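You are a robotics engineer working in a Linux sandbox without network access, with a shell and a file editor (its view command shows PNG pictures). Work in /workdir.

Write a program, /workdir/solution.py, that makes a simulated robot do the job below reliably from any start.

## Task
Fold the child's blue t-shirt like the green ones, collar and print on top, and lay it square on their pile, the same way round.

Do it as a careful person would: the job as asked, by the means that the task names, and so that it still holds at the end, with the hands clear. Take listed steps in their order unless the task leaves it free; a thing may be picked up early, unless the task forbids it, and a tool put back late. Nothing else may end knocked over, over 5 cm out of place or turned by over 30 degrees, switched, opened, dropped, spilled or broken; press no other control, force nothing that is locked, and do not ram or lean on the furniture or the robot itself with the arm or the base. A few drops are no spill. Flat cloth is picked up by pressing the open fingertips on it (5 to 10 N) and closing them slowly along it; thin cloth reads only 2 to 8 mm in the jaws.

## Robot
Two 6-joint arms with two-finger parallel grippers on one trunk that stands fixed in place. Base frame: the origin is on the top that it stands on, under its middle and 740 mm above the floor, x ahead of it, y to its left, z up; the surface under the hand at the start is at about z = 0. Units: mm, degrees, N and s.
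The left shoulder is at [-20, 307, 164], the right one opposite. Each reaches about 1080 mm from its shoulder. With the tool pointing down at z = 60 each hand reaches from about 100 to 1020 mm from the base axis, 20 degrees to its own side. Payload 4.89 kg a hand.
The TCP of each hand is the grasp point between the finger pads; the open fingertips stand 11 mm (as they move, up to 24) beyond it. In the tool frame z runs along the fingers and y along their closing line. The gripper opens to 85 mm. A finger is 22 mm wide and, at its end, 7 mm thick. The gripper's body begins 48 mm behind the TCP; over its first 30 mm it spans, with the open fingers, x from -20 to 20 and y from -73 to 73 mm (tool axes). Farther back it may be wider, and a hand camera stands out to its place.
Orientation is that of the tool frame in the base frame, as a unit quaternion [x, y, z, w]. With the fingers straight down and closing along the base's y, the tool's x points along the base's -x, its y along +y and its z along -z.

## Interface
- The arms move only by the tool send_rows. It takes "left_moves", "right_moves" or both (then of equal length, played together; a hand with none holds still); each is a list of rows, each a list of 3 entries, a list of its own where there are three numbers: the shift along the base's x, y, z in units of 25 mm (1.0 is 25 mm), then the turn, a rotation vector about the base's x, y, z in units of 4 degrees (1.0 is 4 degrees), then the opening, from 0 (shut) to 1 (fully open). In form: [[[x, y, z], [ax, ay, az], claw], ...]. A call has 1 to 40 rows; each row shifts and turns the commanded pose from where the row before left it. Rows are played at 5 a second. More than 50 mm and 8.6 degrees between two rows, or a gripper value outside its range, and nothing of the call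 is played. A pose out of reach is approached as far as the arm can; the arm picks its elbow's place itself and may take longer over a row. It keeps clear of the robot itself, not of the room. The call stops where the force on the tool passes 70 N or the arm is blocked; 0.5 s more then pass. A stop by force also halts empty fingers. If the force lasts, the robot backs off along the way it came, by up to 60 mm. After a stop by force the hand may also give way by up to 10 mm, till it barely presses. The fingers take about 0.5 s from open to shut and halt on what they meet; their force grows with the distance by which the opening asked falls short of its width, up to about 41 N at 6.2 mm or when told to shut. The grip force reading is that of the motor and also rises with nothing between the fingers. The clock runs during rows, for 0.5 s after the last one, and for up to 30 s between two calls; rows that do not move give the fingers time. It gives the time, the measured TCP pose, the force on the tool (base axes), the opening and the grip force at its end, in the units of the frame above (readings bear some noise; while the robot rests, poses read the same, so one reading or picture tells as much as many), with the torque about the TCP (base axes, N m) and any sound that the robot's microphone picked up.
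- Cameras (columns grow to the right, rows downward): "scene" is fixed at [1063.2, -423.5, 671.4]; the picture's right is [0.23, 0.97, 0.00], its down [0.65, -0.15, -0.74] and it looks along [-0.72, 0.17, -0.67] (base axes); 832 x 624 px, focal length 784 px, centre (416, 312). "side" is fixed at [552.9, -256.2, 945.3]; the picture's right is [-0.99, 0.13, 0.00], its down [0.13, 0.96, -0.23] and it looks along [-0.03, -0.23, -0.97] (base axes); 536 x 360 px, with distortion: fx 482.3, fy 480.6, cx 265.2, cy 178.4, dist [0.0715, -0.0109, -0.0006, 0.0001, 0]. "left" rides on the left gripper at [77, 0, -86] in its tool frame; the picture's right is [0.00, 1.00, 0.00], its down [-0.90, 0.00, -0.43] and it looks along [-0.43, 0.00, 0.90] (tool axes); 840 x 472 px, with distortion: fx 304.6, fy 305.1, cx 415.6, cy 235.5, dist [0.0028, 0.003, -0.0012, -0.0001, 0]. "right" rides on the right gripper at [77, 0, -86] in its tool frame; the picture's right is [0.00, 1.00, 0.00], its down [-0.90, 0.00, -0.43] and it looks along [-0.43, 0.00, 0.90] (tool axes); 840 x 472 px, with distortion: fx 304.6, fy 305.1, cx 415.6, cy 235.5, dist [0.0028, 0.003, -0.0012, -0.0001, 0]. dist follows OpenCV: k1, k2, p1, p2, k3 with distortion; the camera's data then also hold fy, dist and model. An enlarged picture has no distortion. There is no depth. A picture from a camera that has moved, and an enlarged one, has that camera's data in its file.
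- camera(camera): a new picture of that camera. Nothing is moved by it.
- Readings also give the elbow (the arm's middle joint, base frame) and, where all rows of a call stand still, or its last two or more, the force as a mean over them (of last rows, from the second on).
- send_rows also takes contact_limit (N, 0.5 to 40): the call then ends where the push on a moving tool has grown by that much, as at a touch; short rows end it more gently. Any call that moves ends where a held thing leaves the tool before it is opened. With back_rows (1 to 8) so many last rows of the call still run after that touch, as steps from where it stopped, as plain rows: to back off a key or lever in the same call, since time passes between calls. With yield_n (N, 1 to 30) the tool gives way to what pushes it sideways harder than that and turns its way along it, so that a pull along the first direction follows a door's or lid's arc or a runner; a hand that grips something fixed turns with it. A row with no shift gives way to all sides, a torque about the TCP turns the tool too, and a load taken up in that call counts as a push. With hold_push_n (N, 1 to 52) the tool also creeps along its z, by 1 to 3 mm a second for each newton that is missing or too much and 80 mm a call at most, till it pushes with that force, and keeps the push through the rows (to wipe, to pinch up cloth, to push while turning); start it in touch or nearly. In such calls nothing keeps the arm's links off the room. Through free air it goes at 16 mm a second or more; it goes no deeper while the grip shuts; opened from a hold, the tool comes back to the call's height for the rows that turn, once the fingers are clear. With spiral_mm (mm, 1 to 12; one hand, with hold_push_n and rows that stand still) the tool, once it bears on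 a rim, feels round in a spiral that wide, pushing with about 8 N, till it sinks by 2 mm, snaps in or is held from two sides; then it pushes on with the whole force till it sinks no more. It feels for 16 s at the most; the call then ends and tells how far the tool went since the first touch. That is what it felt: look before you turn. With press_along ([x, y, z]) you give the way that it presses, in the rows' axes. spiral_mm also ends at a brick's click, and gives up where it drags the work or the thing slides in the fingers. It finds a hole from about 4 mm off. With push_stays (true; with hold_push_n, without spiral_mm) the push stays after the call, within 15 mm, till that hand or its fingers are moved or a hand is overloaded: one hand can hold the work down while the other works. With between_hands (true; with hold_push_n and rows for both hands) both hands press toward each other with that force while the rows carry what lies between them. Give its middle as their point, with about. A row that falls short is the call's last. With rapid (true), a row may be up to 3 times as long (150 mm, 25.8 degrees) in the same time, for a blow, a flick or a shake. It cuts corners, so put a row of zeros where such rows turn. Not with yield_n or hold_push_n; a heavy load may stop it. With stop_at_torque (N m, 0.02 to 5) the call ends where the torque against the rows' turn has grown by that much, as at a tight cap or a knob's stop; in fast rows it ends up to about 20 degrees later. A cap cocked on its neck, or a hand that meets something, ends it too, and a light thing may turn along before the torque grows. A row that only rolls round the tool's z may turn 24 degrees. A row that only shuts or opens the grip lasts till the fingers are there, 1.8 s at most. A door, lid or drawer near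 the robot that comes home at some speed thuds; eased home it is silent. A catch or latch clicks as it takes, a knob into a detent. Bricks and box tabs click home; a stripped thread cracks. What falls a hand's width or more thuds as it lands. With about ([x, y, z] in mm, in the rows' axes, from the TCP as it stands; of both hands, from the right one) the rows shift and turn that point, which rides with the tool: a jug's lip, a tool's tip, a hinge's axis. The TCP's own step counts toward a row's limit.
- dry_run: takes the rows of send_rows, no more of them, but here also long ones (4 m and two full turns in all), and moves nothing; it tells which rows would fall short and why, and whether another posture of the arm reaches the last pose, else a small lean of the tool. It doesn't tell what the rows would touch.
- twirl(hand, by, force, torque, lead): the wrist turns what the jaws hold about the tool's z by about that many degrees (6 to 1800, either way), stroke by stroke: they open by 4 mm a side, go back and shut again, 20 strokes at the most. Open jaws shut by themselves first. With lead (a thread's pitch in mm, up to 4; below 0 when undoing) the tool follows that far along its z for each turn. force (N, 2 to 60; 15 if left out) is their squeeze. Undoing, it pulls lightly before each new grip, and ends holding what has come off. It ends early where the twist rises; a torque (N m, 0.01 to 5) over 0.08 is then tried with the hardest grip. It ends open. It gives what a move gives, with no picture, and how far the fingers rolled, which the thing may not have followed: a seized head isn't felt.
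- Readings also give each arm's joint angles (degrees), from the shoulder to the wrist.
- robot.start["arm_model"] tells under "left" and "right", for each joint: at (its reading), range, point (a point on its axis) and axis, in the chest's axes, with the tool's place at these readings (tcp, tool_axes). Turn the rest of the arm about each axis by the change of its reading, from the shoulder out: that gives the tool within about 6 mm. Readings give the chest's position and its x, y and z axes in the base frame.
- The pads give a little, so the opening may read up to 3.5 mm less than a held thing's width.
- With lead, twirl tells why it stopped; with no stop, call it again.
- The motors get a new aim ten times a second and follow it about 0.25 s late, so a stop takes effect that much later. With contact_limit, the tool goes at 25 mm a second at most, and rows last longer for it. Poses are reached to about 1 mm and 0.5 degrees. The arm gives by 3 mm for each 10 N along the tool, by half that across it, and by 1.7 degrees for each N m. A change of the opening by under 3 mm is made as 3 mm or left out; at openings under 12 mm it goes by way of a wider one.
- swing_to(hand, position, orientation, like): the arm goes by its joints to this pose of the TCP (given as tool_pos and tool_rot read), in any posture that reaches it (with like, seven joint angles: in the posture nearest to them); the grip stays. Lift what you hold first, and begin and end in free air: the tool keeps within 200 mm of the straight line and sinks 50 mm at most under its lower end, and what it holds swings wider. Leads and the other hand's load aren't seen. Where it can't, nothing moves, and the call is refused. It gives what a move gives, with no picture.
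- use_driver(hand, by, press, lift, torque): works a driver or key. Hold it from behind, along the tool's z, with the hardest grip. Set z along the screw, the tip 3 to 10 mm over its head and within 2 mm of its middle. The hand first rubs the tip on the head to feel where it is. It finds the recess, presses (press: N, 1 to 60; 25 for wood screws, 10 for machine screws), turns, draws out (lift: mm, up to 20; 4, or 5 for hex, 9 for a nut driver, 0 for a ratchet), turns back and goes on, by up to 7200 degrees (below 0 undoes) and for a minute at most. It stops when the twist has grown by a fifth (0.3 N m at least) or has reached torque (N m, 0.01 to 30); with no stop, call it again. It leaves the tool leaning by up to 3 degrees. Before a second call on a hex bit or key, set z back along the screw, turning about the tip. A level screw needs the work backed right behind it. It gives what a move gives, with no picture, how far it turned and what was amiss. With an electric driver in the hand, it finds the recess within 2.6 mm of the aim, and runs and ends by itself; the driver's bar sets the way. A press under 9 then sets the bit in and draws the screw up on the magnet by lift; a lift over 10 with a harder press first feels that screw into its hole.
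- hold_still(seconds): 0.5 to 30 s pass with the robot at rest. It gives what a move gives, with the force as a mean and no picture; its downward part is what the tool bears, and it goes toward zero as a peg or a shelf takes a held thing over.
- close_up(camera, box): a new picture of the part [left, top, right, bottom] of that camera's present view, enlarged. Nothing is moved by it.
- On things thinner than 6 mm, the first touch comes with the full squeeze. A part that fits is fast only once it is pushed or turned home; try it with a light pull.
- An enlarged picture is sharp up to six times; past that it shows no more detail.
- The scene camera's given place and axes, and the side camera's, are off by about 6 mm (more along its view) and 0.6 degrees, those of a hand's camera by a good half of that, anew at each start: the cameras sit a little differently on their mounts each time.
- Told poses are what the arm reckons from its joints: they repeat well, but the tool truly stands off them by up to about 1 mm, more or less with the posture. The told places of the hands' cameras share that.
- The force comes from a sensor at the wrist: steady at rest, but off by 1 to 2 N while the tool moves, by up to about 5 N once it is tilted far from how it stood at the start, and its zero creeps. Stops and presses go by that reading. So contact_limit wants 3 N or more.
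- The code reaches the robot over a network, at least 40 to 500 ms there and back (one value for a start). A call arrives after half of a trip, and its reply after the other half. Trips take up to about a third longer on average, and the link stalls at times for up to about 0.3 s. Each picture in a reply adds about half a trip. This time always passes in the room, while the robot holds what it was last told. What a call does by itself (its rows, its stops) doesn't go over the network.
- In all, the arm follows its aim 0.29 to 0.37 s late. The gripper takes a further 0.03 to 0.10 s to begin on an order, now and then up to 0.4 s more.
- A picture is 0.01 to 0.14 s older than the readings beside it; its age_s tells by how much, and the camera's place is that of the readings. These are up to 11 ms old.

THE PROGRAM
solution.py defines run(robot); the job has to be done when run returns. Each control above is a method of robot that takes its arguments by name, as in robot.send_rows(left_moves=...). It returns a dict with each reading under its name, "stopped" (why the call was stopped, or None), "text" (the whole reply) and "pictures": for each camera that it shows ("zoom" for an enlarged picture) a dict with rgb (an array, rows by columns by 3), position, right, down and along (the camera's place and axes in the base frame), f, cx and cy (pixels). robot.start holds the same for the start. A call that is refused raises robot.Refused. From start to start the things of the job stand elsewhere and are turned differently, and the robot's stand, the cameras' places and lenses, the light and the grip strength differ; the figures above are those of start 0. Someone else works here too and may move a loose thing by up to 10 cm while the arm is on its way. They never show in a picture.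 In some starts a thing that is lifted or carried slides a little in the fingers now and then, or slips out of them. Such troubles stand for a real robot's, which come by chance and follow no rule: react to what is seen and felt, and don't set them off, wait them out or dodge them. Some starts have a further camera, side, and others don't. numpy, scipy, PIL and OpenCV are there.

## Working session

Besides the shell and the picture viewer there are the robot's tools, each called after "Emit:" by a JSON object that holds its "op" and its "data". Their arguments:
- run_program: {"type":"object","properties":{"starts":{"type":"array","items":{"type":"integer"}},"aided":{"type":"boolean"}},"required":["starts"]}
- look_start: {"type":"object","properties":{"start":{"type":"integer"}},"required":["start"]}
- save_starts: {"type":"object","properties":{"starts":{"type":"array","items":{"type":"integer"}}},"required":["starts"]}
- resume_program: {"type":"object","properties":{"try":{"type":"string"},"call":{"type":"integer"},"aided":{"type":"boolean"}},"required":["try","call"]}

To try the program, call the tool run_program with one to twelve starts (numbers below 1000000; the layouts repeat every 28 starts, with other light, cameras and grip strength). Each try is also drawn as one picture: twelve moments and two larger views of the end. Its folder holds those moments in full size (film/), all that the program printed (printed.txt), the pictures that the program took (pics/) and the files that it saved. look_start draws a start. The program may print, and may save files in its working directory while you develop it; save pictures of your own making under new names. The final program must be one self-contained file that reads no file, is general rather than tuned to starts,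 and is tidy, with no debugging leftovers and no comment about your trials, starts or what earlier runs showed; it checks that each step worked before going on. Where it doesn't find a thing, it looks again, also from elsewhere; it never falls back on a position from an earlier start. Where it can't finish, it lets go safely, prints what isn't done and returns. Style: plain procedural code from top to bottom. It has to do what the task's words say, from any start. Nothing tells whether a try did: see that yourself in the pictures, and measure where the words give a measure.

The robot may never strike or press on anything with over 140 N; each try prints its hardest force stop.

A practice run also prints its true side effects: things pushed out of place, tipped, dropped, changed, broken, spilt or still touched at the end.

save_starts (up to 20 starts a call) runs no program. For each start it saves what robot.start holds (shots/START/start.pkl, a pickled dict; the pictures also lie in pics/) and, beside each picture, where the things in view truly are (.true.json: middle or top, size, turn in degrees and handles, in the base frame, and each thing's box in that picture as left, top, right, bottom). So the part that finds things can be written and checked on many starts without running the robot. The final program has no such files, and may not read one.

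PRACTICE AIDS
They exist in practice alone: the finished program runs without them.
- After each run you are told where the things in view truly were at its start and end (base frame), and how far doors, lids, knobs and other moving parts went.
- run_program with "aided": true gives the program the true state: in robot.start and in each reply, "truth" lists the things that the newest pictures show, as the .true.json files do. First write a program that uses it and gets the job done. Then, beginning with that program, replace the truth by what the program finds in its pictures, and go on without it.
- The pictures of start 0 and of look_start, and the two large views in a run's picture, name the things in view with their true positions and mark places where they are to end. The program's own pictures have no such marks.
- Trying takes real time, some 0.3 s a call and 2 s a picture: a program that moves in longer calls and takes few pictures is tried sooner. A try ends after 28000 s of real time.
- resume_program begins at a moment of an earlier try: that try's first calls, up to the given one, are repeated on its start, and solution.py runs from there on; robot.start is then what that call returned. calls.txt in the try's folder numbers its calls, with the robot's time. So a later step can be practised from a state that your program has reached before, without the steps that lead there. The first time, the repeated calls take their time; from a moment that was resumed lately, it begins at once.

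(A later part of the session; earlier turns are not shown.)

```bash
cd /workdir; wc -l src/*.py; cat src/a_arm.py
```

```text
  284 src/a_arm.py
  209 src/b_see.py
  109 src/c_shape.py
  143 src/d_hold.py
  254 src/e_steps.py
   32 src/z_dev.py
 1031 total
"""Fold the blue t-shirt and lay it square on the pile of green ones.

The shirt is opened out by its sleeves and laid face down by its hem. Its sides
are folded in, the collar is folded over the hem, and the folded shirt is drawn
onto the pile by its fold. Every step is followed by a look at the result.

Lengths are in mm and angles in degrees. A pose of a hand is the array
[x, y, z, yaw, lean x, lean y, opening]: x, y, z is where its shut fingertips are,
and the lean is how far the fingers point away from straight down, and whither.
"""
import itertools
import re
from types import SimpleNamespace

import cv2
import numpy as np
from scipy import ndimage
from scipy.spatial.transform import Rotation

HANDS = ("left", "right")
SIDE = {"left": 1, "right": -1}
SHOULDER = np.array([60.0, 420.0, 164.0])
MAST = (np.array([[0, 0, 0], [-10, 0, 60.0]]), np.array([[0, 0, 60], [-120, 0, 1000.0]]),
        np.array([45.0, 20.0]))
FEET = (((0, 0), 45), ((60, 420), 78), ((60, -420), 78))
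FINGERTIP = 24.0
OPEN = 85.0
TRAVEL_HEIGHT = 140.0
PARK = {hand: np.array([400, 470 * SIDE[hand], 300, 0, 0, 0, OPEN]) for hand in HANDS}

now = SimpleNamespace(robot=None, reply=None, pose={}, table=None, pile=None, draped=False)


class Unfinished(Exception):
    """The job cannot be carried further; the text says what is not done."""


# ---------------------------------------------------------------- plane geometry

def unit(vector):
    return vector / (np.linalg.norm(vector, axis=-1, keepdims=True) + 1e-9)


def toward(angle):
    return np.stack([np.cos(np.radians(angle)), np.sin(np.radians(angle))], -1)


def angle_of(vector):
    return np.degrees(np.arctan2(vector[..., 1], vector[..., 0]))


def wrap(angle):
    return (angle + 180) % 360 - 180


def frame(origin, angle):
    """Flat axes: 'along' points at the angle and 'across' to the right of it."""
    return SimpleNamespace(origin=np.array(origin, float), angle=float(angle),
                           along=toward(angle), across=toward(angle - 90))


def place(axes, across, along):
    return axes.origin + np.multiply.outer(across, axes.across) + np.multiply.outer(along, axes.along)


def measure(axes, points):
    return (points - axes.origin) @ axes.across, (points - axes.origin) @ axes.along


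def outside(box, points):
    """How far the points lie outside a rectangle (below zero inside it)."""
    across, along = measure(box, points)
    return np.maximum(np.abs(across) - box.width / 2, np.abs(along) - box.length / 2)


def from_feet(points):
    """How far the points lie from the nearest foot of the robot."""
    return np.min([np.linalg.norm(points - foot, axis=-1) - radius for foot, radius in FEET], 0)


# ---------------------------------------------------------------- model of the arms

def rotation(poses):
    lean = np.stack([poses[:, 5], -poses[:, 4], np.zeros(len(poses))], -1)
    return (Rotation.from_rotvec(lean, degrees=True)
            * Rotation.from_euler("z", poses[:, 3:4], degrees=True) * Rotation.from_quat([0, 1, 0, 0]))


def arm_shape(hand, poses):
    """The links as capsules (starts, ends, radii), the slack to the joints' ends, and the wrist's roll."""
    mirror = np.array([1, SIDE[hand], 1])
    up = np.array([0, 0, 1.0])
    x, y, z = np.moveaxis(rotation(poses).as_matrix(), 2, 0) * mirror
    tip = poses[:, :3] * mirror
    wrist = tip - 266 * z
    radius = np.linalg.norm((wrist - SHOULDER)[:, :2], axis=1)
    heading = angle_of(wrist - SHOULDER) + np.degrees(np.arcsin(134 / np.maximum(radius, 134)))
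    ahead = np.pad(toward(heading), ((0, 0), (0, 1)))
    inward = np.cross(ahead, up)
    link = unit(np.cross(inward, z))
    forearm = wrist - 100 * link - 134 * inward
    out, rise = ((forearm - SHOULDER) * ahead).sum(1), forearm[:, 2] - SHOULDER[2]
    span = np.hypot(out, rise)
    slope = np.arctan2(rise, out) + np.arccos(np.clip((425 ** 2 + span ** 2 - 392 ** 2) / (850 * span), -1, 1))
    root = np.broadcast_to(SHOULDER, tip.shape)
    elbow = root + 425 * (ahead * np.cos(slope)[:, None] + up * np.sin(slope)[:, None])
    nominal = SIDE[hand] * poses[:, 3] - heading
    roll = np.degrees(np.arctan2((np.cross(link, x) * z).sum(1), -(link * x).sum(1)))
    roll = nominal + wrap(roll - nominal)
    slack = np.min([803 - span, span - 130, radius - 160, 2 * (171 - np.abs(roll))], 0)
    jaws = poses[:, 6:7] / 2
    links = [(root - 164 * up, root + 20 * up, 65),
             (root + 38 * inward, root + 158 * inward, 60),
             (root + 138 * inward, elbow + 138 * inward, 50),
             (elbow + 27 * inward, elbow + 147 * inward, 55),
             (elbow + 7 * inward, forearm + 7 * inward, 38),
             (forearm - 13 * inward, forearm + 127 * inward, 40),
             (wrist - 120 * link, wrist, 40),
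             (wrist - 20 * z, tip - 124 * z, 42),
             (tip - 89 * z - (jaws + 18) * y, tip - 89 * z + (jaws + 18) * y, 20),
             (tip - 19 * z - jaws * y, tip - 19 * z + jaws * y, 13),
             (tip - 116 * z + 80 * x, tip - 134 * z + 60 * x, 22)]
    starts, ends, radii = zip(*links)
    return (np.stack(starts, 1) * mirror, np.stack(ends, 1) * mirror, np.array(radii, float)), slack, roll


def part(capsules, which):
    return capsules[0][..., which, :], capsules[1][..., which, :], capsules[2][which]


def gap(one, other):
    """The least distance between two sets of capsules, pose by pose."""
    u = (one[1] - one[0])[..., :, None, :]
    v = (other[1] - other[0])[..., None, :, :]
    w = one[0][..., :, None, :] - other[0][..., None, :, :]
    uu, uv, vv, uw, vw = [(a * b).sum(-1) + 1e-6 for a, b in ((u, u), (u, v), (v, v), (u, w), (v, w))]
    s = np.clip((uv * vw - vv * uw) / (uu * vv - uv * uv + 1e-6), 0, 1)
    t = np.clip((uv * s + vw) / vv, 0, 1)
    s = np.clip((uv * t - uw) / uu, 0, 1)
    apart = np.linalg.norm(w + u * s[..., None] - v * t[..., None], axis=-1)
    return (apart - one[2][:, None] - other[2]).min((-1, -2))


def arm_room(hand, poses):
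    """How much room an arm has at each pose, to its joints' ends, to itself and to the mast."""
    links, slack, _ = arm_shape(hand, poses)
    return np.min([slack, gap(part(links, slice(5, None)), part(links, slice(3))) - 34,
                   gap(part(links, slice(2, None)), MAST) - 15], 0)


def room(samples):
    """The least room of both arms along their sampled ways."""
    both = gap(*[arm_shape(hand, samples[hand])[0] for hand in HANDS]) - 10
    return min(both.min(), *[arm_room(hand, samples[hand]).min() for hand in HANDS])


def eased(hand, pose, only_toward=None):
    """The pose with the least added lean that gives the arm room, and that lean."""
    angles = np.arange(0, 360, 30) if only_toward is None else only_toward + np.array([0, 180])
    leans = np.vstack([[0, 0]] + [amount * toward(angles) for amount in range(4, 53, 4)])
    tries = np.tile(pose, (len(leans), 1))
    tries[:, 4:6] += leans
    added = np.linalg.norm(leans, axis=1)
    best = np.argmax(np.minimum(arm_room(hand, tries), 14) - 0.3 * added)
    return tries[best], added[best]


# ---------------------------------------------------------------- moving

def finger_reach(opening):
    """How far the fingertips stand beyond the TCP at this opening."""
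    return FINGERTIP - 57 + np.sqrt(57 ** 2 - max(opening / 2 - 6, 0) ** 2)


def read_pose(hand, opening):
    """The commanded pose, from the reading and from what the arm has given to the force."""
    turn = Rotation.from_quat(now.reply[hand + "_tool_rot"])
    force = np.array(now.reply[hand + "_ft_force"])
    give = force * [0.2, 0.2, 0.3] if np.linalg.norm(force) > 3 else 0
    fingers = turn.apply([0, 0, 1.0])
    lean = unit(fingers[:2]) * np.degrees(np.arccos(np.clip(-fingers[2], -1, 1)))
    upright = Rotation.from_rotvec([-lean[1], lean[0], 0], degrees=True) * turn
    pose = np.r_[now.reply[hand + "_tool_pos"] - np.asarray(give) + FINGERTIP * fingers,
                 angle_of(upright.apply([-1.0, 0, 0])), lean, opening]
    pose[3] -= 360 * SIDE[hand] * np.round(arm_shape(hand, pose[None])[2][0] / 360)
    return pose


def sample(ways, pace=45.0):
    """Rows' poses along ways of equally many waypoints, both hands keeping step."""
    rows = {hand: [way[0]] for hand, way in ways.items()}
    for leg in range(1, len(next(iter(ways.values())))):
        steps = np.array([way[leg] - way[leg - 1] for way in ways.values()])
        count = int(np.ceil(max(np.linalg.norm(steps[:, :3], axis=1).max() / pace,
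                                np.linalg.norm(steps[:, 3:6], axis=1).max() / 7.8, 1)))
        for hand, way in ways.items():
            rows[hand].extend(np.linspace(way[leg - 1], way[leg], count + 1)[1:])
    return {hand: np.array(poses) for hand, poses in rows.items()}


def holds(hand):
    return now.pose[hand][6] == 0 and now.reply[hand + "_width"] > 0.8


def move(ways, pace=45.0, **options):
    """Move the hands through these waypoints. Tells whether they got there with what they held."""
    held = [hand for hand in ways if holds(hand) and ways[hand][-1][6] == 0]
    ahead = sample({hand: [now.pose[hand], *way] for hand, way in ways.items()}, pace)
    ahead = {hand: poses[1:] for hand, poses in ahead.items()}
    for _ in range(12):
        rows = {}
        for hand, poses in ahead.items():
            poses = np.vstack([now.pose[hand], poses[:40]])
            turns = rotation(poses)
            shifts = np.diff(poses[:, :3] - turns.apply([0, 0, FINGERTIP]), axis=0) / 25
            twists = (turns[1:] * turns[:-1].inv()).as_rotvec(degrees=True) / 4
            rows[hand + "_moves"] = [[shift.tolist(), twist.tolist(), float(np.clip(opening / OPEN, 0, 1))]
                                     for shift, twist, opening in zip(shifts, twists, poses[1:, 6])]
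            now.pose[hand] = poses[-1]
        now.reply = now.robot.send_rows(**rows, **options)
        stopped, arrived = now.reply["stopped"], True
        for hand in ways:
            reached = read_pose(hand, now.pose[hand][6])
            short = np.linalg.norm(reached[:3] - now.pose[hand][:3]) > 12
            if stopped or short or "hold_push_n" in options:
                now.pose[hand] = reached
            arrived &= not short or "hold_push_n" in options
        if not all(holds(hand) for hand in held):
            return False
        if stopped and "left the tool" in stopped:
            row = re.search(r"row (\d+)", stopped)
            done = int(row.group(1)) if row else 1
            ahead = {hand: [now.pose[hand], *poses[min(done, len(poses) - 1):]] for hand, poses in ahead.items()}
            ahead = {hand: poses[1:] for hand, poses in sample(ahead, pace + 1).items()}
        elif stopped or not arrived:
            return False
        else:
            ahead = {hand: poses[40:] for hand, poses in ahead.items()}
            if not len(next(iter(ahead.values()))):
                return True
    return False


def changed(pose, shift=(0, 0, 0), opening=None):
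    return np.r_[pose[:3] + shift, pose[3:6], pose[6] if opening is None else opening]


def swing(hand, start, goal, count):
    """Waypoints from pose to pose that go round the arm's own base, above the things on the table."""
    base = SHOULDER[:2] * [1, SIDE[hand]]
    ends = np.array([start, goal])
    ends[:, 2] = np.maximum(ends[:, 2], TRAVEL_HEIGHT)
    ends[:, :2] = [[np.linalg.norm(end - base), angle_of(end - base)] for end in ends[:, :2]]
    way = np.linspace(ends[0], ends[1], count)
    way[:, :2] = base + way[:, :1] * toward(way[:, 1])
    return [start, *way, goal]


def travel(goals):
    """Bring the empty hands to these poses by a way that has room; a hand with no goal is parked."""
    goals = {hand: goals.get(hand, PARK[hand]) for hand in HANDS}
    left, right = [{hand: goals[hand]} for hand in HANDS]
    park_left, park_right = [{hand: PARK[hand]} for hand in HANDS]
    routes = ([goals], [left, right], [right, left], [park_left, right, left], [park_right, left, right],
              [PARK, goals], [park_left, park_right, goals], [park_right, park_left, goals])
    for _ in range(3):
        best = None
        for number, route in enumerate(routes):
            ways = {hand: [now.pose[hand]] for hand in HANDS}
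            for leg in route:
                count = 2 + int(max(np.linalg.norm(leg[hand][:3] - ways[hand][-1][:3]) for hand in leg) / 130)
                for hand, way in ways.items():
                    way += swing(hand, way[-1], leg[hand], count)[1:] if hand in leg else [way[-1]] * (count + 1)
            score = min(room(sample(ways)), 20) - 0.5 * number
            if best is None or score > best[0]:
                best = score, ways
        moving = [i for i in range(1, len(best[1]["left"]))
                  if any(np.abs(way[i] - way[i - 1]).max() > 0.5 for way in best[1].values())]
        if not moving or move({hand: [way[i] for i in moving] for hand, way in best[1].items()}):
            return True
        move({hand: [changed(now.pose[hand], (0, 25 * SIDE[hand], 25))] for hand in HANDS})
    return False
```

```bash
cd /workdir; cat src/b_see.py
```

```text
# ---------------------------------------------------------------- seeing

CELL = 2.0
GRID = np.stack(np.meshgrid(np.arange(-150, 1000, CELL), np.arange(-900, 800, CELL), indexing="ij"), -1)
UNSEEN, OTHER, TABLE, BLUE, GREEN, PRINT = range(6)
PILE_HEIGHT = 42.0
ROUNDED_EDGES = 8.0


def project(picture, points):
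    """Pixels of points in the base frame (not a number where out of sight), and their depth."""
    ray = points - picture["position"]
    depth = ray @ picture["along"]
    x, y = [ray @ picture[axis] / np.where(depth > 20, depth, np.nan) for axis in ("right", "down")]
    k1, k2, p1, p2, k3 = picture.get("dist", np.zeros(5))
    r2 = x * x + y * y
    stretch = np.where(r2 < 4, 1 + k1 * r2 + k2 * r2 ** 2 + k3 * r2 ** 3, np.nan)
    x, y = (x * stretch + 2 * p1 * x * y + p2 * (r2 + 2 * x * x),
            y * stretch + 2 * p2 * x * y + p1 * (r2 + 2 * y * y))
    return np.stack([picture["cx"] + picture["f"] * x, picture["cy"] + picture.get("fy", picture["f"]) * y], -1), depth


def disc(radius):
    return cv2.getStructuringElement(cv2.MORPH_ELLIPSE, (2 * int(radius) + 1,) * 2)


def grown(mask, radius):
    return cv2.dilate(mask.astype(np.uint8), disc(radius)) > 0


def shrunk(mask, radius):
    return ~grown(~mask, radius)


def classify(picture):
    """A label for each pixel, by its colour next to that of the smooth, bright table."""
    log = np.log(cv2.GaussianBlur(picture["rgb"].astype(np.float32), (0, 0), 0.9) + 4)
    light = log.mean(2)
    rough = cv2.blur(np.hypot(cv2.Sobel(light, -1, 1, 0), cv2.Sobel(light, -1, 0, 1)) / 8, (7, 7))
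    tint = log[..., [0, 2]] - log[..., 1:2]
    plain = (rough < np.percentile(rough, 45)) & (np.abs(tint).max(2) < 0.22)
    plain &= light >= np.percentile(light[plain], 60)
    light = light - np.median(light[plain])
    red, blue = np.moveaxis(tint - np.median(tint[plain], 0), 2, 0)
    labels = np.full(light.shape, OTHER, np.uint8)
    labels[(np.maximum(np.abs(red), np.abs(blue)) < 0.06) & (light > -0.7) & (rough < 0.03)] = TABLE
    labels[(red - blue > 0.13) & (red > -0.03) & (light > -0.45) | (red > 0.4) & (light > -0.9)] = PRINT
    labels[(red < -0.08) & (blue < -0.2) & (light > -1.7)] = GREEN
    labels[(blue - red > 0.28) & (blue > 0.05) & (light > -1.7)] = BLUE
    fingers = light < -1.35
    fingers[:int(picture["cy"]) + 40] = False
    labels[grown(grown(shrunk(fingers, 3), 3), 14) & (labels != BLUE) & (labels != GREEN)] = UNSEEN
    return labels


def hide_robot(labels, picture, hand):
    """Mark as unseen what the arms and the mast cover in the picture of this hand."""
    shapes = [part(arm_shape(arm, now.pose[arm][None])[0], slice(5 if arm == hand else None)) for arm in HANDS]
    for starts, ends, radii in [(s[0], e[0], r) for s, e, r in shapes] + [MAST]:
        for start, end, radius in zip(starts, ends, radii):
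            points = np.linspace(start, end, 2 + int(np.linalg.norm(end - start) / 20))
            points = points[points[:, 2] > 0.7 * radius]
            for point, pixel, depth in zip(points, *project(picture, points)):
                if depth > radius and np.isfinite(pixel).all():
                    size = picture["f"] * (radius + 6) * np.linalg.norm(point - picture["position"]) / depth ** 2
                    cv2.circle(labels, tuple(int(v) for v in pixel), int(size), UNSEEN, -1)


def ground(points, margin=0.0):
    """The height of what lies under the points: the table or, within the margin of it, the pile."""
    return PILE_HEIGHT * (outside(now.pile, points) < margin)


def under_cloth(points):
    """The height at which spread cloth lies; draped over the pile it slopes down from the pile's edges."""
    return now.draped * PILE_HEIGHT * np.clip(1 - outside(now.pile, points) / 60, 0, 1)


def top_view(hand, height):
    """A new picture of this hand's camera as a map of labels, for things at this height."""
    picture = now.robot.camera(camera=hand)["pictures"][hand]
    labels = classify(picture)
    hide_robot(labels, picture, hand)
    pixels = project(picture, np.dstack([GRID, np.broadcast_to(height, GRID.shape[:2])]))[0]
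    pixels = np.nan_to_num(pixels, nan=-9).astype(np.float32)
    view = cv2.remap(labels, pixels[..., 0], pixels[..., 1], cv2.INTER_NEAREST)
    keep(picture, hand, height, view)  #D
    return view


def merged(first, second):
    return np.where(first == UNSEEN, second, first)


def largest(mask):
    parts, count = ndimage.label(mask)
    return parts == 1 + np.argmax(np.bincount(parts.ravel())[1:]) if count else mask


def garment(view, colour):
    """The cells of the largest thing of this colour on the table, with its print."""
    cloth = (view == colour) & (outside(now.table, GRID) < 90)
    cloth = largest(grown(shrunk(cloth, 1), 1))
    prints, _ = ndimage.label(grown(view == PRINT, 4) & (outside(now.table, GRID) < -5))
    own, others = [np.bincount(prints[mask], minlength=prints.max() + 1)
                   for mask in (cloth, view == (GREEN if colour == BLUE else BLUE))]
    touching = (own > 8 * others)[prints] & (prints > 0) & (view == PRINT) & grown(cloth, 25)
    return largest(ndimage.binary_fill_holes(shrunk(grown(cloth | grown(touching, 2), 3), 3)))


def area(mask):
    return mask.sum() * CELL ** 2


def rectangle(points, near_angle):
    """The least rectangle round the points, its length lying nearest to this angle."""
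    middle, size, angle = cv2.minAreaRect(points.astype(np.float32))
    quarters = int(np.round(wrap(near_angle - angle) / 90))
    box = frame(middle, wrap(angle + 90 * quarters))
    box.length, box.width = size[::-1] if quarters % 2 else size
    return box


def fit_table(view):
    """The rectangle that takes in the most table and the least floor."""
    view, points = view[::3, ::3], GRID[::3, ::3]
    votes = np.where(view == TABLE, 1.0, np.where(view == OTHER, -1.0, 0.0))
    votes[(view == GREEN) | (view == PRINT)] = -0.2
    votes[np.linalg.norm(points - [200, 0], axis=-1) < 150] = 1
    points, votes = points[votes != 0], votes[votes != 0]
    step, half, best = 6.0, 220, None
    for angle in np.arange(0, 90, 0.75):
        axes = frame((200, 0), angle)
        across, along = [np.round(v / step).astype(int) + half for v in measure(axes, points)]
        sums = np.bincount(across * 2 * half + along, votes, 4 * half ** 2).reshape(2 * half, -1)
        low, high = [half - 20, half - 20], [half + 20, half + 20]
        for k in (0, 1) * 3:
            strip = 0.01 + (sums[low[0]:high[0]].sum(0) if k else sums[:, low[1]:high[1]].sum(1))
            high[k] = half + 1 + np.argmax(np.cumsum(strip[half:]))
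            low[k] = half - 1 - np.argmax(np.cumsum(strip[half - 1::-1]))
        score = sums[low[0]:high[0], low[1]:high[1]].sum()
        if best is None or score > best[0]:
            table = frame(place(axes, *((np.add(low, high) - 1) / 2 - half) * step), angle)
            table.width, table.length = np.subtract(high, low) * step
            best = score, table
    return best[1]


def camera_pose(spot, height, yaw=0.0, tilt=25.0):
    """The pose at which a hand's camera stands over the spot; at a tilt of 25 it looks straight down."""
    return np.r_[spot + 23 * toward(yaw), height, yaw, -tilt * toward(yaw), OPEN]


def survey(height):
    """A map of all that lies before the robot, seen by both hands."""
    view = np.zeros(GRID.shape[:2], np.uint8)
    for x, tilt in ((480, 25), (560, 0)):
        travel({hand: eased(hand, camera_pose(np.array([x, y]), 430, tilt=tilt))[0]
                for hand, y in zip(HANDS, (230, -330))})
        for hand in HANDS:
            view = merged(view, top_view(hand, height))
    return view


def view_from(spot, height, yaw=0.0):
    """The map that the better placed hand sees from over the spot."""
    choices = []
    for hand in HANDS:
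        pose, lean = eased(hand, camera_pose(spot, 380, yaw))
        score = min(arm_room(hand, pose[None])[0], 14) - lean + 0.02 * SIDE[hand] * spot[1]
        choices.append((score, hand, pose))
    _, hand, pose = max(choices, key=lambda choice: choice[0])
    travel({hand: pose})
    return top_view(hand, height)


def look(colour, near, height):
    """Look at a garment from above, and from further places till its whole outline is seen."""
    for _ in range(4):
        view = np.zeros(GRID.shape[:2], np.uint8)
        for offset in ((40, 0), (200, 0), (-90, 0)):
            view = merged(view, view_from(near + offset, height))
            mask = garment(view, colour)
            if area(mask) < 8000 or np.linalg.norm(GRID[mask].mean(0) - near) > 130:
                break
            if area(grown(mask, 3) & (view == UNSEEN) & (from_feet(GRID) > 25)) < 150 or offset[0] < 0:
                return SimpleNamespace(view=view, mask=mask, points=GRID[mask],
                                       print=GRID[mask & (view == PRINT)])
        if area(mask) < 8000:
            mask = garment(survey(height), colour)
        if area(mask) >= 4000:
            near = GRID[mask].mean(0)
    raise Unfinished("the %s is not to be seen" % ("blue shirt" if colour == BLUE else "pile of green shirts"))


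def look_at_shirt(near, thickness):
    return look(BLUE, near, thickness + under_cloth(GRID))


def look_at_pile(near):
    """The pile's rectangle, with 'along' pointing to its collar, away from its print."""
    seen = look(GREEN, near, PILE_HEIGHT - 8)
    if len(seen.print) < 100:
        raise Unfinished("the print on the pile is not to be seen")
    pile = rectangle(seen.points, angle_of(seen.points.mean(0) - seen.print.mean(0)))
    pile.width, pile.length = pile.width + ROUNDED_EDGES, pile.length + ROUNDED_EDGES
    return pile
```

```bash
cd /workdir; cat src/c_shape.py; cat src/d_hold.py
```

```text
# ---------------------------------------------------------------- the shirt's shape

HALF_OUTLINE = np.array([(0, 0), (80, 0), (157, 0), (157, 130), (157, 255), (205, 258), (237, 325),
                         (135, 385), (50, 425), *itertools.product((0, 80), range(70, 400, 70))], float)
OUTLINE = np.vstack([HALF_OUTLINE, HALF_OUTLINE * [-1, 1]])


def farthest(points, direction, depth=3.0):
    """The middle of the points that lie farthest in a direction."""
    extent = points @ direction
    return points[extent > extent.max() - depth].mean(0)


def sleeves_of_heap(seen):
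    """Tips and inward directions of the sleeves, left then right, where the heap fans out from its print."""
    if len(seen.print) < 40:
        return None
    apex = farthest(seen.print, unit(seen.print.mean(0) - seen.points.mean(0)), 30)
    rays = seen.points - apex
    distance = np.linalg.norm(rays, axis=1)
    bearing = wrap(angle_of(rays) - angle_of(rays.mean(0)))
    far = distance > 165
    if far.sum() < 100 or not 50 < np.ptp(bearing[far]) < 125:
        return None
    sleeves = []
    for side in (1, -1):
        lobe = far & (side * bearing > (side * bearing[far]).max() - 11)
        if not 175 < distance[lobe].max() < 275:
            return None
        end = seen.points[lobe & (distance > distance[lobe].max() - 35)].mean(0)
        inward = unit(apex - end)
        sleeves.append((end - inward * ((end - seen.points[lobe]) @ inward).max(), angle_of(inward)))
    return sleeves


def sleeves_of_spread(seen, site):
    """The same for a shirt that lies roughly spread on its site."""
    upper = seen.points[measure(site, seen.points)[1] > 200]
    if len(upper) < 100:
        return None
    tips = [farthest(upper, side * site.across) for side in (-1, 1)]
    if np.linalg.norm(tips[1] - tips[0]) < 350:
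        return None
    return [(tip, angle_of(upper[np.linalg.norm(upper - tip, axis=1) < 60].mean(0) - tip)) for tip in tips]


def hem_of(seen, site):
    """Axes in the middle of the hem, with its width, if the hem lies straight and free."""
    left, right = [farthest(seen.points, side * site.across - site.along, 2) for side in (-1, 1)]
    hem = frame((left + right) / 2, angle_of(right - left) + 90)
    hem.width = np.linalg.norm(right - left)
    across, along = measure(hem, seen.points)
    filled = ((np.abs(across) < hem.width / 2) & (along > 0) & (along < 100)).sum() * CELL ** 2 / (100 * hem.width + 1)
    note("hem", hem.origin, hem.angle, hem.width, filled, along.min())  #D
    return hem if 255 < hem.width < 345 and filled > 0.85 and along.min() > -35 else None


def edge_at(points, axes, across, side=1):
    """How far along the axes the cloth reaches at this place across them (with side -1, backward)."""
    offsets, along = measure(axes, points)
    near = np.abs(offsets - across) < 6
    return side * (side * along[near]).max() if near.any() else np.nan


def body_of(seen, site):
    """Axes from the middle of the hem to that of the shoulders, and how far the two points of the neck reach."""
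    hem = np.mean([farthest(seen.points, side * site.across - site.along, 2) for side in (-1, 1)], 0)
    along = (seen.points - hem) @ site.along
    body = frame(hem, angle_of(seen.points[along > 0.58 * along.max()].mean(0) - hem))
    across, along = measure(body, seen.points)
    neck = [along[np.abs(across - side * 50) < 22].max(initial=0) for side in (-1, 1)]
    body.length, body.uneven = np.mean(neck), np.ptp(neck)
    return body


def follow(axes, before, after, side):
    """The axes, moved as the hem corner and the shoulder on this side have moved from one look to the next."""
    old, new = [np.array([farthest(seen.points, side * axes.across + slant * axes.along) for slant in (-1, 0.5)])
                for seen in (before, after)]
    old_axes, new_axes = [frame(marks.mean(0), angle_of(marks[1] - marks[0])) for marks in (old, new)]
    return frame(place(new_axes, *measure(old_axes, axes.origin)), axes.angle + wrap(new_axes.angle - old_axes.angle))


def lies_flat(seen, site):
    """Whether the shirt lies on its face at its full length, with its collar and both shoulders out."""
    hem = hem_of(seen, site)
    if hem is None or len(seen.print) > 40:
        return False
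    body = body_of(seen, site)
    across = measure(body, seen.points)[0]
    note("spread", body.origin, body.angle, body.length, body.uneven, across.min(), across.max(), area(seen.mask))  #D
    return (body.length > 412 - 14 * now.draped and body.uneven < 12 + 6 * now.draped
            and hem.width > 280 and min(-across.min(), across.max()) > 170)


def site_for(angle):
    """The best place to spread the shirt with its collar pointing at this angle: axes at the hem, with a merit."""
    middles = np.stack(np.meshgrid(np.arange(250, 520, 5.0), np.arange(-200, 201, 5.0)), -1).reshape(-1, 2)
    axes = frame(-212 * toward(angle), angle)
    cloth = middles[:, None] + place(axes, *OUTLINE.T)
    from_pile = outside(now.pile, cloth).min(1)
    merit = (np.min([10 - outside(now.table, cloth).max(1), from_feet(cloth).min(1) - 45], 0).clip(max=45)
             + 0.3 * from_pile.clip(0, 50) - 0.02 * np.abs(middles[:, 0] - 390) - 0.0006 * middles[:, 1] ** 2)
    pick = np.argmax(merit)
    site = frame(middles[pick] + axes.origin, angle)
    site.merit, site.draped = merit[pick], bool(from_pile[pick] < -15)
    return site


# ---------------------------------------------------------------- holding cloth

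def grip(spot, closing, opening, thickness, way, lean=(0, 0), turns=(0,)):
    """A pinch and the way to carry it.

    The jaws close along the angle 'closing', or turned from it by one of 'turns'.
    A waypoint is (place, height, lean, turn of the wrist since the pinch).
    """
    fingers = spot + np.outer([-1, 1], toward(closing)) * opening / 2
    height = max(ground(fingers, 10).max(), under_cloth(spot)) + thickness
    poses = [np.r_[spot, height, 0, lean, opening]]
    poses += [np.r_[point, z, turn, tilt, 0] for point, z, tilt, turn in way]
    return SimpleNamespace(way=np.array(poses), closing=closing, turns=turns)


def on_one_level(choices, opening):
    """The first of these (spot, closing angle) pairs at which no fingertip is near an edge of the pile."""
    def margin(choice):
        reach = opening / 2 + 7
        distance = outside(now.pile, place(frame(*choice), *np.meshgrid([-11, 11], [-reach, 0, reach])))
        return min(max(distance.min() - 10, -distance.max() - 2), 0)
    return max(choices, key=margin)


def ways_for(hand, job):
    """The few best ways for this hand to carry out a grip, with their costs."""
    found = []
    for turn, flip in itertools.product(job.turns, (90, -90)):
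        way = job.way.copy()
        way[:, 3] += job.closing + turn + flip
        roll = arm_shape(hand, way)[2]
        way[:, 3] -= 360 * SIDE[hand] * np.round((roll.max() + roll.min()) / 720)
        way, leans = zip(*[eased(hand, pose, None if i else job.closing + turn + 90) for i, pose in enumerate(way)])
        way = np.array(way)
        cost = 0.15 * abs(turn) + 0.15 * leans[0] + 0.15 * np.mean(leans)
        found.append((min(arm_room(hand, way).min(), 14) - cost, cost, way))
    return [entry[1:] for entry in sorted(found, key=lambda entry: -entry[0])[:4]]


def plan_grips(*jobs):
    """Share one or two grips out to the hands. Gives each hand's way, and the plan's merit."""
    best = {}, -np.inf
    for hands in itertools.permutations(HANDS, len(jobs)):
        for choice in itertools.product(*[ways_for(hand, job) for hand, job in zip(hands, jobs)]):
            costs, ways = zip(*choice)
            plan = dict(zip(hands, ways))
            least = room(sample({hand: plan.get(hand, [PARK[hand]] * len(ways[0])) for hand in HANDS}))
            merit = min(least, 14) + 0.05 * min(least, 80) + 2 * min(least, 0) - sum(costs)
            if merit > best[1]:
                best = plan, merit
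    note("plan", best[1], *[(hand, way[0], way[-1]) for hand, way in best[0].items()])  #D
    return best


def still_there(plan, seen):
    """Whether the hands' cameras, close above their spots, see the shirt where it was seen before."""
    for hand, way in plan.items():
        view = top_view(hand, 8 + under_cloth(GRID))
        near = (np.linalg.norm(GRID - way[0][:2], axis=-1) < 90) & (view != UNSEEN) & (seen.view != UNSEEN)
        bare = shrunk((view == TABLE) | (view == GREEN), 2)
        wrong = near & (bare & shrunk(seen.mask, 7) | (view == BLUE) & ~grown(seen.mask, 11))
        note("still", hand, area(wrong), area(near))  #D
        if area(wrong) > 900:
            return False
    return True


def along_fingers(pose, distance):
    return rotation(pose[None]).apply([0, 0, distance])[0]


def pinch(plan, seen):
    """Press the open fingertips on the cloth and close them. Tells whether every hand has cloth."""
    spots = {}
    for hand, way in plan.items():
        corner = 11 * np.sin(np.radians(np.linalg.norm(way[0][4:6])))
        spots[hand] = changed(way[0], along_fingers(way[0], FINGERTIP - finger_reach(way[0][6])) + [0, 0, corner])
    if not travel({hand: changed(spot, (0, 0, 70)) for hand, spot in spots.items()}) or not still_there(plan, seen):
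        return False
    move({hand: [spot] for hand, spot in spots.items()}, pace=25)
    for rows in (3, 4, 6, 8):
        move({hand: [now.pose[hand]] * rows for hand in plan}, hold_push_n=7, press_along=[0, 0, -1])
        if min(now.reply[hand + "_ft_force"][2] for hand in plan) > 3.5:
            break
    opening = max(spot[6] for spot in spots.values())
    steps = [share * opening for share in (0.7, 0.45) if share * opening > 13] + [0]
    move({hand: [changed(now.pose[hand], along_fingers(now.pose[hand], finger_reach(opening) - finger_reach(step)), step)
                 for step in steps] for hand in plan})
    if all(holds(hand) for hand in plan):
        return True
    release(plan)
    return False


def release(plan):
    """Open the jaws and draw the fingers out of the cloth."""
    ways = {}
    for hand, way in plan.items():
        opened = changed(now.pose[hand], opening=way[0][6])
        back = along_fingers(opened, -30)
        ways[hand] = [opened, changed(opened, back + [0, 0, 8]), changed(opened, back + [0, 0, 60])]
    move(ways)


def carry(plan, first=1, last=None, pace=35.0):
    return move({hand: way[first:last] for hand, way in plan.items()}, pace)


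def put_down(plan, backward):
    """After a mishap, lower what is still held along the rest of its way, or back along the way it came."""
    at = np.argmin(sum(np.linalg.norm(way[:, :3] - now.pose[hand][:3], axis=1) for hand, way in plan.items()))
    ways = {hand: way[max(at - 1, 0)::-1] if backward else way[min(at + 1, len(way) - 1):] for hand, way in plan.items()}
    move({hand: [changed(pose, (0, 0, 4), 0) for pose in way] for hand, way in ways.items()})


def stretch(plan, at):
    """Draw the hands apart till the cloth is taut, and keep them as far apart from waypoint 'at' on."""
    middle = np.mean([now.pose[hand][:2] for hand in HANDS], 0)
    outward = {hand: np.r_[unit(now.pose[hand][:2] - middle), 0] for hand in HANDS}
    move({hand: [changed(now.pose[hand], 65 * outward[hand])] for hand in HANDS}, pace=10, contact_limit=3)
    for hand, way in plan.items():
        way[at:, :3] += outward[hand] * ((now.pose[hand][:3] - way[at, :3]) @ outward[hand] - 4)
    return all(holds(hand) for hand in HANDS)


def lay_out(plan, taut_at):
    """Lift, stretch and lay down what both hands hold. Tells whether they kept hold of it."""
    kept = carry(plan, 1, taut_at + 1, 45) and stretch(plan, taut_at) and carry(plan, taut_at + 1, pace=40)
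    if not kept:
        put_down(plan, backward=False)
    release(plan)
    return kept


def fold(plan, pace):
    """Carry a fold through, or take it back if a hand loses its cloth. Tells which."""
    kept = carry(plan, pace=pace)
    if not kept:
        put_down(plan, backward=True)
    release(plan)
    return kept
```

```bash
cd /workdir; cat src/e_steps.py; cat src/z_dev.py
```

```text
# ---------------------------------------------------------------- the steps of the job

UPRIGHT = (0, 0)


def sleeve_plan(sleeves, site, tries):
    """Lift the shirt by its sleeves and lay it down hem first, face down."""
    tips = np.array([tip for tip, _ in sleeves])
    raised = PILE_HEIGHT * site.draped
    turn = wrap(site.angle - 90 - angle_of(tips[1] - tips[0]))
    halfway = frame((tips.mean(0) + place(site, 0, 40)) / 2, site.angle - turn / 2)
    jobs = []
    for side, (tip, inward) in zip((-1, 1), sleeves):
        spot = tip + (17 + 4 * tries) * toward(inward)
        twist = wrap(site.angle + 90 * side - inward - turn) + turn
        way = [(spot, 130, UPRIGHT, 0), (place(halfway, side * 135, 0), 290, UPRIGHT, twist / 2),
               (place(site, side * 170, 40), 365, UPRIGHT, twist)]
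        way += [(place(site, side * 170, along), z, UPRIGHT, twist)
                for along, z in ((55, 276), (110, 191 + raised / 2), (270, 36 + raised), (350, 12 + raised))]
        jobs.append(grip(spot, inward, 44, 10, way, turns=(0, -30, 30, -60, 60, 90)))
    return plan_grips(*jobs)


def hem_plan(hem, site, hang, tries):
    """Lift the hem, till the collar tips over or till the whole shirt hangs, then draw the shirt out flat."""
    raised = PILE_HEIGHT * site.draped
    start = measure(site, hem.origin)[1]
    if hang:
        course = [(start + 120, 280), (270, 440 + raised), (340, 440 + raised), (330, 395 + raised),
                  (270, 312 + 0.7 * raised), (60, 60), (10, 8)]
    else:
        top = 292 + 0.8 * raised
        course = [(start + 90, 200), (start + 190, top - 20), (start + 270, top), (start + 352, top - 10),
                  (start + 210, top - 25), (140, 165), (50, 50), (10, 8)]
    jobs = []
    for side in (-1, 1):
        spot = place(hem, side * (hem.width / 2 - 19), 11 + 4 * tries)
        way = [(spot, 60, UPRIGHT, 0)]
        for along, z in course:
            point = place(site, side * (hem.width / 2 - 22), along)
            way.append((point, z + (z < 100) * ground(point, 25), UPRIGHT, wrap(site.angle - hem.angle)))
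        jobs.append(grip(spot, hem.angle, 28 + 5 * tries, 4, way))
    return plan_grips(*jobs)


def spread_shirt(near):
    """Get the shirt to lie flat on its face. Gives its site and the last look at it."""
    site, misses = None, 0
    seen = look_at_shirt(near, 12)
    for _ in range(3):
        sleeves = site and sleeves_of_spread(seen, site) or sleeves_of_heap(seen)
        if not sleeves:
            raise Unfinished("the shirt's sleeves are not to be found")
        choices = [(each, *sleeve_plan(sleeves, each, misses)) for each in map(choose_site, (0, 180))]
        chosen, plan, _ = max(choices, key=lambda choice: choice[0].merit + choice[2])
        note("site", chosen.origin, chosen.angle, chosen.merit, chosen.draped, [(c[0].merit, c[2]) for c in choices])  #D
        if not pinch(plan, seen):
            misses += 1
            seen = look_at_shirt(seen.points.mean(0), 12)
            continue
        site, misses = chosen, 0
        now.draped = site.draped
        lay_out(plan, 3)
        for tries in range(3):
            seen = look_at_shirt(place(site, 0, 230), 5)
            hem = hem_of(seen, site)
            if hem is None:
                break
            plan, _ = hem_plan(hem, site, tries)
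            if pinch(plan, seen):
                lay_out(plan, 3)
                seen = look_at_shirt(place(site, 0, 230), 5)
                if flaws_of_spread(seen, site) < 25:
                    return site, seen
                break
    raise Unfinished("the shirt could not be spread flat")


def flap_grip(body, side, edge, half_width, tries):
    """Take the flap's edge and lay it over the fold line."""
    outward = side * body.across
    inset = 10 + 4 * tries
    spot = edge - inset * outward
    for _ in range(20):
        if outside(now.table, spot) > -12:
            spot, inset = spot - 3 * outward, inset + 3
    across, along = measure(body, spot)
    line = place(body, side * half_width, along)
    low, high = under_cloth(spot), under_cloth(line)
    radius = np.hypot(side * across - half_width, high - low) - 4
    end = line - (radius + 2) * outward
    landing = max(under_cloth(end), ground(end, 25)) + 10
    way = [(line + (spot - line) * np.cos(arc) if arc < np.pi / 2 else line + (line - end) * np.cos(arc),
            0.85 * radius * np.sin(arc) + np.interp(arc, [0, np.pi / 2, np.pi], [low + 4, high + 7, landing]),
            15 * arc / np.pi * outward, 0) for arc in np.radians([35, 70, 105, 140, 180])]
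    return grip(spot, angle_of(outward), 28 + 5 * tries, 4, way, turns=(0, -25, 25))


def fold_side(body, seen, side):
    """Fold in all that lies beyond the fold line on one side. Gives the body's axes and the last look."""
    for tries in range(5):
        across, along = measure(body, seen.points)
        jobs = []
        for zone, half_width in ((np.abs(along - 28) < 5, now.pile.width / 2 - 11), (along > 235, now.pile.width / 2 - 5)):
            beyond = (side * across[zone]).max() - half_width if zone.any() else 0
            note("beyond", side, beyond)  #D
            if beyond > 24:
                jobs.append(flap_grip(body, side, farthest(seen.points[zone], side * body.across), half_width, tries))
        if not jobs:
            return body, seen
        plan, _ = plan_grips(*jobs)
        if pinch(plan, seen):
            fold(plan, 25)
        before, seen = seen, look_at_shirt(place(body, 0, 230), 7)
        body = follow(body, before, seen, -side)
        note("body", body.origin, body.angle)  #D
    raise Unfinished("a side of the shirt could not be folded in")


def best_spread(jobs_at):
    """Plan two grips that lie close together, with the hands leaning apart as little as they must."""
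    best = {}, -np.inf
    for apart in (10, 20, 30):
        plan, merit = plan_grips(*jobs_at(apart))
        if merit - 0.3 * apart > best[1]:
            best = plan, merit - 0.3 * apart
        if merit > 8:
            break
    return best


def half_plan(points, body, tries):
    """Lay the hem on the shoulders, so that the shirt gets the pile's length."""
    line = body.length - now.pile.length - 7
    across, along = measure(body, points)
    lower = np.percentile(across[along < 60], [1, 99])
    upper = np.percentile(across[np.abs(along - 2 * line + 40) < 30], [1, 99]).mean()

    def jobs_at(apart):
        for side, edge in zip((-1, 1), lower):
            offset = edge - side * 24
            start = edge_at(points, body, offset, -1) + 15 + 4 * tries
            spot, end = place(body, offset, start), place(body, offset - lower.mean() + upper, 2 * line - start)
            inward = -apart * side * body.across
            way = [(spot + (end - spot) * (1 - np.cos(arc)) / 2,
                    0.8 * (line - start) * np.sin(arc) + np.interp(arc, [0, np.pi], [6, ground(end, 25) + 20]),
                    inward - 35 * arc / np.pi * body.along, 0) for arc in np.radians([25, 55, 90, 125, 155, 180])]
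            yield grip(spot, body.angle, 32 + 5 * tries, 5, way, lean=inward)
    return best_spread(jobs_at)


def fold_in_half(axes, seen):
    """Fold the strip across. Gives the last look."""
    for tries in range(4):
        body = body_of(seen, axes)
        note("strip", body.origin, body.angle, body.length, body.uneven)  #D
        if body.length < 300:
            return seen
        plan, _ = half_plan(seen.points, body, tries)
        if pinch(plan, seen):
            fold(plan, 35)
        seen = look_at_shirt(place(axes, 0, 300), 15)
    raise Unfinished("the shirt could not be folded in half")


def packet_of(seen, collar_angle):
    """Axes in the middle of the folded shirt's fold, pointing to its collar, with its width and length."""
    box = rectangle(seen.points, collar_angle)
    across, along = measure(box, seen.points)
    left, right = np.percentile(across[np.abs(along - along.min() - 40) < 20], [0.5, 99.5])
    ends = [place(box, u, edge_at(seen.points, box, u, -1)) for u in (left + 25, right - 25)]
    packet = frame(np.mean(ends, 0), angle_of(ends[1] - ends[0]) + 90)
    packet.width, packet.length = right - left, box.length
    note("packet", packet.origin, packet.angle, packet.width, packet.length, box.angle, box.width, area(seen.mask))  #D
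    return packet


def turnover_plan(packet, short, tries):
    """Lift the folded shirt by the corners of its fold, and lay it on the pile with its other side up.

    It hangs free on the way. Its collar brushes over the pile's edge and is laid down first.
    """
    goal = frame(place(now.pile, 0, now.pile.length / 2 + short), now.pile.angle + 180)
    turn = wrap(goal.angle - packet.angle)
    drop, opening = now.pile.length, 36 + 5 * tries
    high = PILE_HEIGHT + drop + 25
    course = [(-45, drop + 20), (-35, drop - 24), (25, drop - 32), (75, drop - 64),
              (135, drop - 121), (185, drop - 174), (drop - 12, 14)]

    def jobs_at(apart):
        for side in (-1, 1):
            edge = packet.width / 2
            choices = [(place(packet, side * (edge - inset), 14 + 4 * tries), packet.angle) for inset in (26, 16, 36, 46)]
            choices += [(place(packet, side * (edge - 14), along), packet.angle + 90) for along in (18, 30)]
            spot, closing = on_one_level(choices, opening)
            offset = measure(packet, spot)[0]
            inward = -apart * side * packet.across
            way = [(place(packet, offset, along), z + ground(spot, 40), inward, 0) for along, z in ((22, 50), (70, 150))]
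            way.append((place(packet, offset, 130), high, inward, 0))
            halfway = frame((place(packet, 0, 130) + place(goal, 0, -45)) / 2, packet.angle + turn / 2)
            way.append((place(halfway, offset, 0), high, -apart * side * halfway.across, turn / 2))
            way += [(place(goal, offset, along), PILE_HEIGHT + z,
                     -apart * side * goal.across - 20 * np.clip(along / drop, 0, 1) * goal.along, turn)
                    for along, z in course]
            yield grip(spot, closing, opening, 10, way, lean=inward * (closing == packet.angle))
    return best_spread(jobs_at)


def lay_on_pile(axes, seen):
    """Bring the folded shirt onto the pile, as far along it as both hands reach. Gives the last look."""
    for tries in range(4):
        packet = packet_of(seen, axes.angle)
        for short in (0, 12, 25, 40, 60, 85, 110, 135):
            plan, merit = turnover_plan(packet, short, tries)
            if merit > -12:
                break
        note("short", short, merit)  #D
        if pinch(plan, seen):
            carry(plan, 1, 6, 35)
            keep(now.robot.camera(camera="scene")["pictures"]["scene"], "scene", 0, seen.view)  #D
            carry(plan, 6, pace=25)
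            release(plan)
            return look(BLUE, now.pile.origin, PILE_HEIGHT + 14)
        seen = look_at_shirt(seen.points.mean(0), 15)
    raise Unfinished("the folded shirt could not be picked up")


def find_things():
    """Find the table and the pile. Gives the rough place of the blue shirt."""
    view = survey(0.0)
    now.table = fit_table(view)
    found = {}
    for colour in (GREEN, BLUE):
        mask = garment(view, colour)
        found[colour] = GRID[mask].mean(0) if area(mask) > 3000 else np.array([250.0, 0])
    now.pile = look_at_pile(found[GREEN])
    note("table", now.table.origin, now.table.angle, now.table.width, now.table.length)  #D
    note("pile", now.pile.origin, now.pile.angle, now.pile.width, now.pile.length)  #D
    return found[BLUE]


def run(robot):
    robot = logged(robot)  #D
    now.robot, now.reply, now.draped = robot, robot.start, False
    now.pose = {hand: read_pose(hand, OPEN) for hand in HANDS}
    try:
        site, seen = spread_shirt(find_things())
        body, seen = fold_side(body_of(seen, site), seen, -1)
        body, seen = fold_side(body, seen, 1)
        seen = fold_in_half(body, seen)
        lay_on_pile(seen)
    except Unfinished as reason:
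        print("Not done: %s." % reason)
    travel({})


def _f(x):
    if isinstance(x, (list, tuple)): return "(" + " ".join(_f(v) for v in x) + ")"
    if isinstance(x, np.ndarray): return _f(x.tolist())
    if isinstance(x, (float, np.floating)): return "%.0f" % x if abs(x) > 9.5 else "%.1f" % x
    return str(x)
def note(*a):
    with open("log.txt", "a") as f: f.write(" ".join(_f(x) for x in a) + "\n")
COLS = np.array([(0,0,0),(70,70,70),(200,200,200),(220,120,40),(40,160,40),(60,220,255)], np.uint8)
def keep(picture, hand, height, view):
    import pickle, sys
    k = now.__dict__.setdefault("k", 0); now.k += 1
    fr = sys._getframe(2); names = []
    while fr and len(names) < 6: names.append(fr.f_code.co_name); fr = fr.f_back
    tag = names[0] if names[0] in ("survey", "still_there", "felt_pivot") else next((n for n in names if n not in ("view_from", "look", "look_at_shirt")), "x")
    pic = dict(picture); pic["rgb"] = cv2.imencode(".jpg", picture["rgb"], [1, 96])[1]
    pickle.dump(dict(pic=pic, hand=hand, pose=dict(now.pose), pile=now.pile, table=now.table, draped=now.draped, view=cv2.imencode(".png", view)[1],
                     height=float(np.min(height))), open("k_%03d_%s.pkl" % (k, tag), "wb"))
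    note("  pic", k, tag, hand)
class logged:
    def __init__(s, robot): s.r = robot; s.start = robot.start; s.Refused = robot.Refused; s.n = 0
    def send_rows(s, **kw):
        import time; t = time.time(); r = s.r.send_rows(**kw); s.n += 1
        note("  #%d t=%.1f real %.0f" % (s.n, r["time"], time.time() - t), *[(h[0], r[h + "_tool_pos"], "w%.1f" % r[h + "_width"], "F", r[h + "_ft_force"], "off%.0f" % np.linalg.norm(read_pose(h, 0)[:3] - now.pose[h][:3])) for h in HANDS if h + "_moves" in kw], (r["stopped"] or "")[:110])
        return r
    def camera(s, **kw):
        r = s.r.camera(**kw); s.n += 1
        for th in r.get("truth", []):
            if "blue" in th["name"]: note("   T", th["own_corners"] + [th["neck"]], "%.2f" % th["lies_open"], th["top_z"])
        return r
    def __getattr__(s, name): s.n += 1; return getattr(s.r, name)
```

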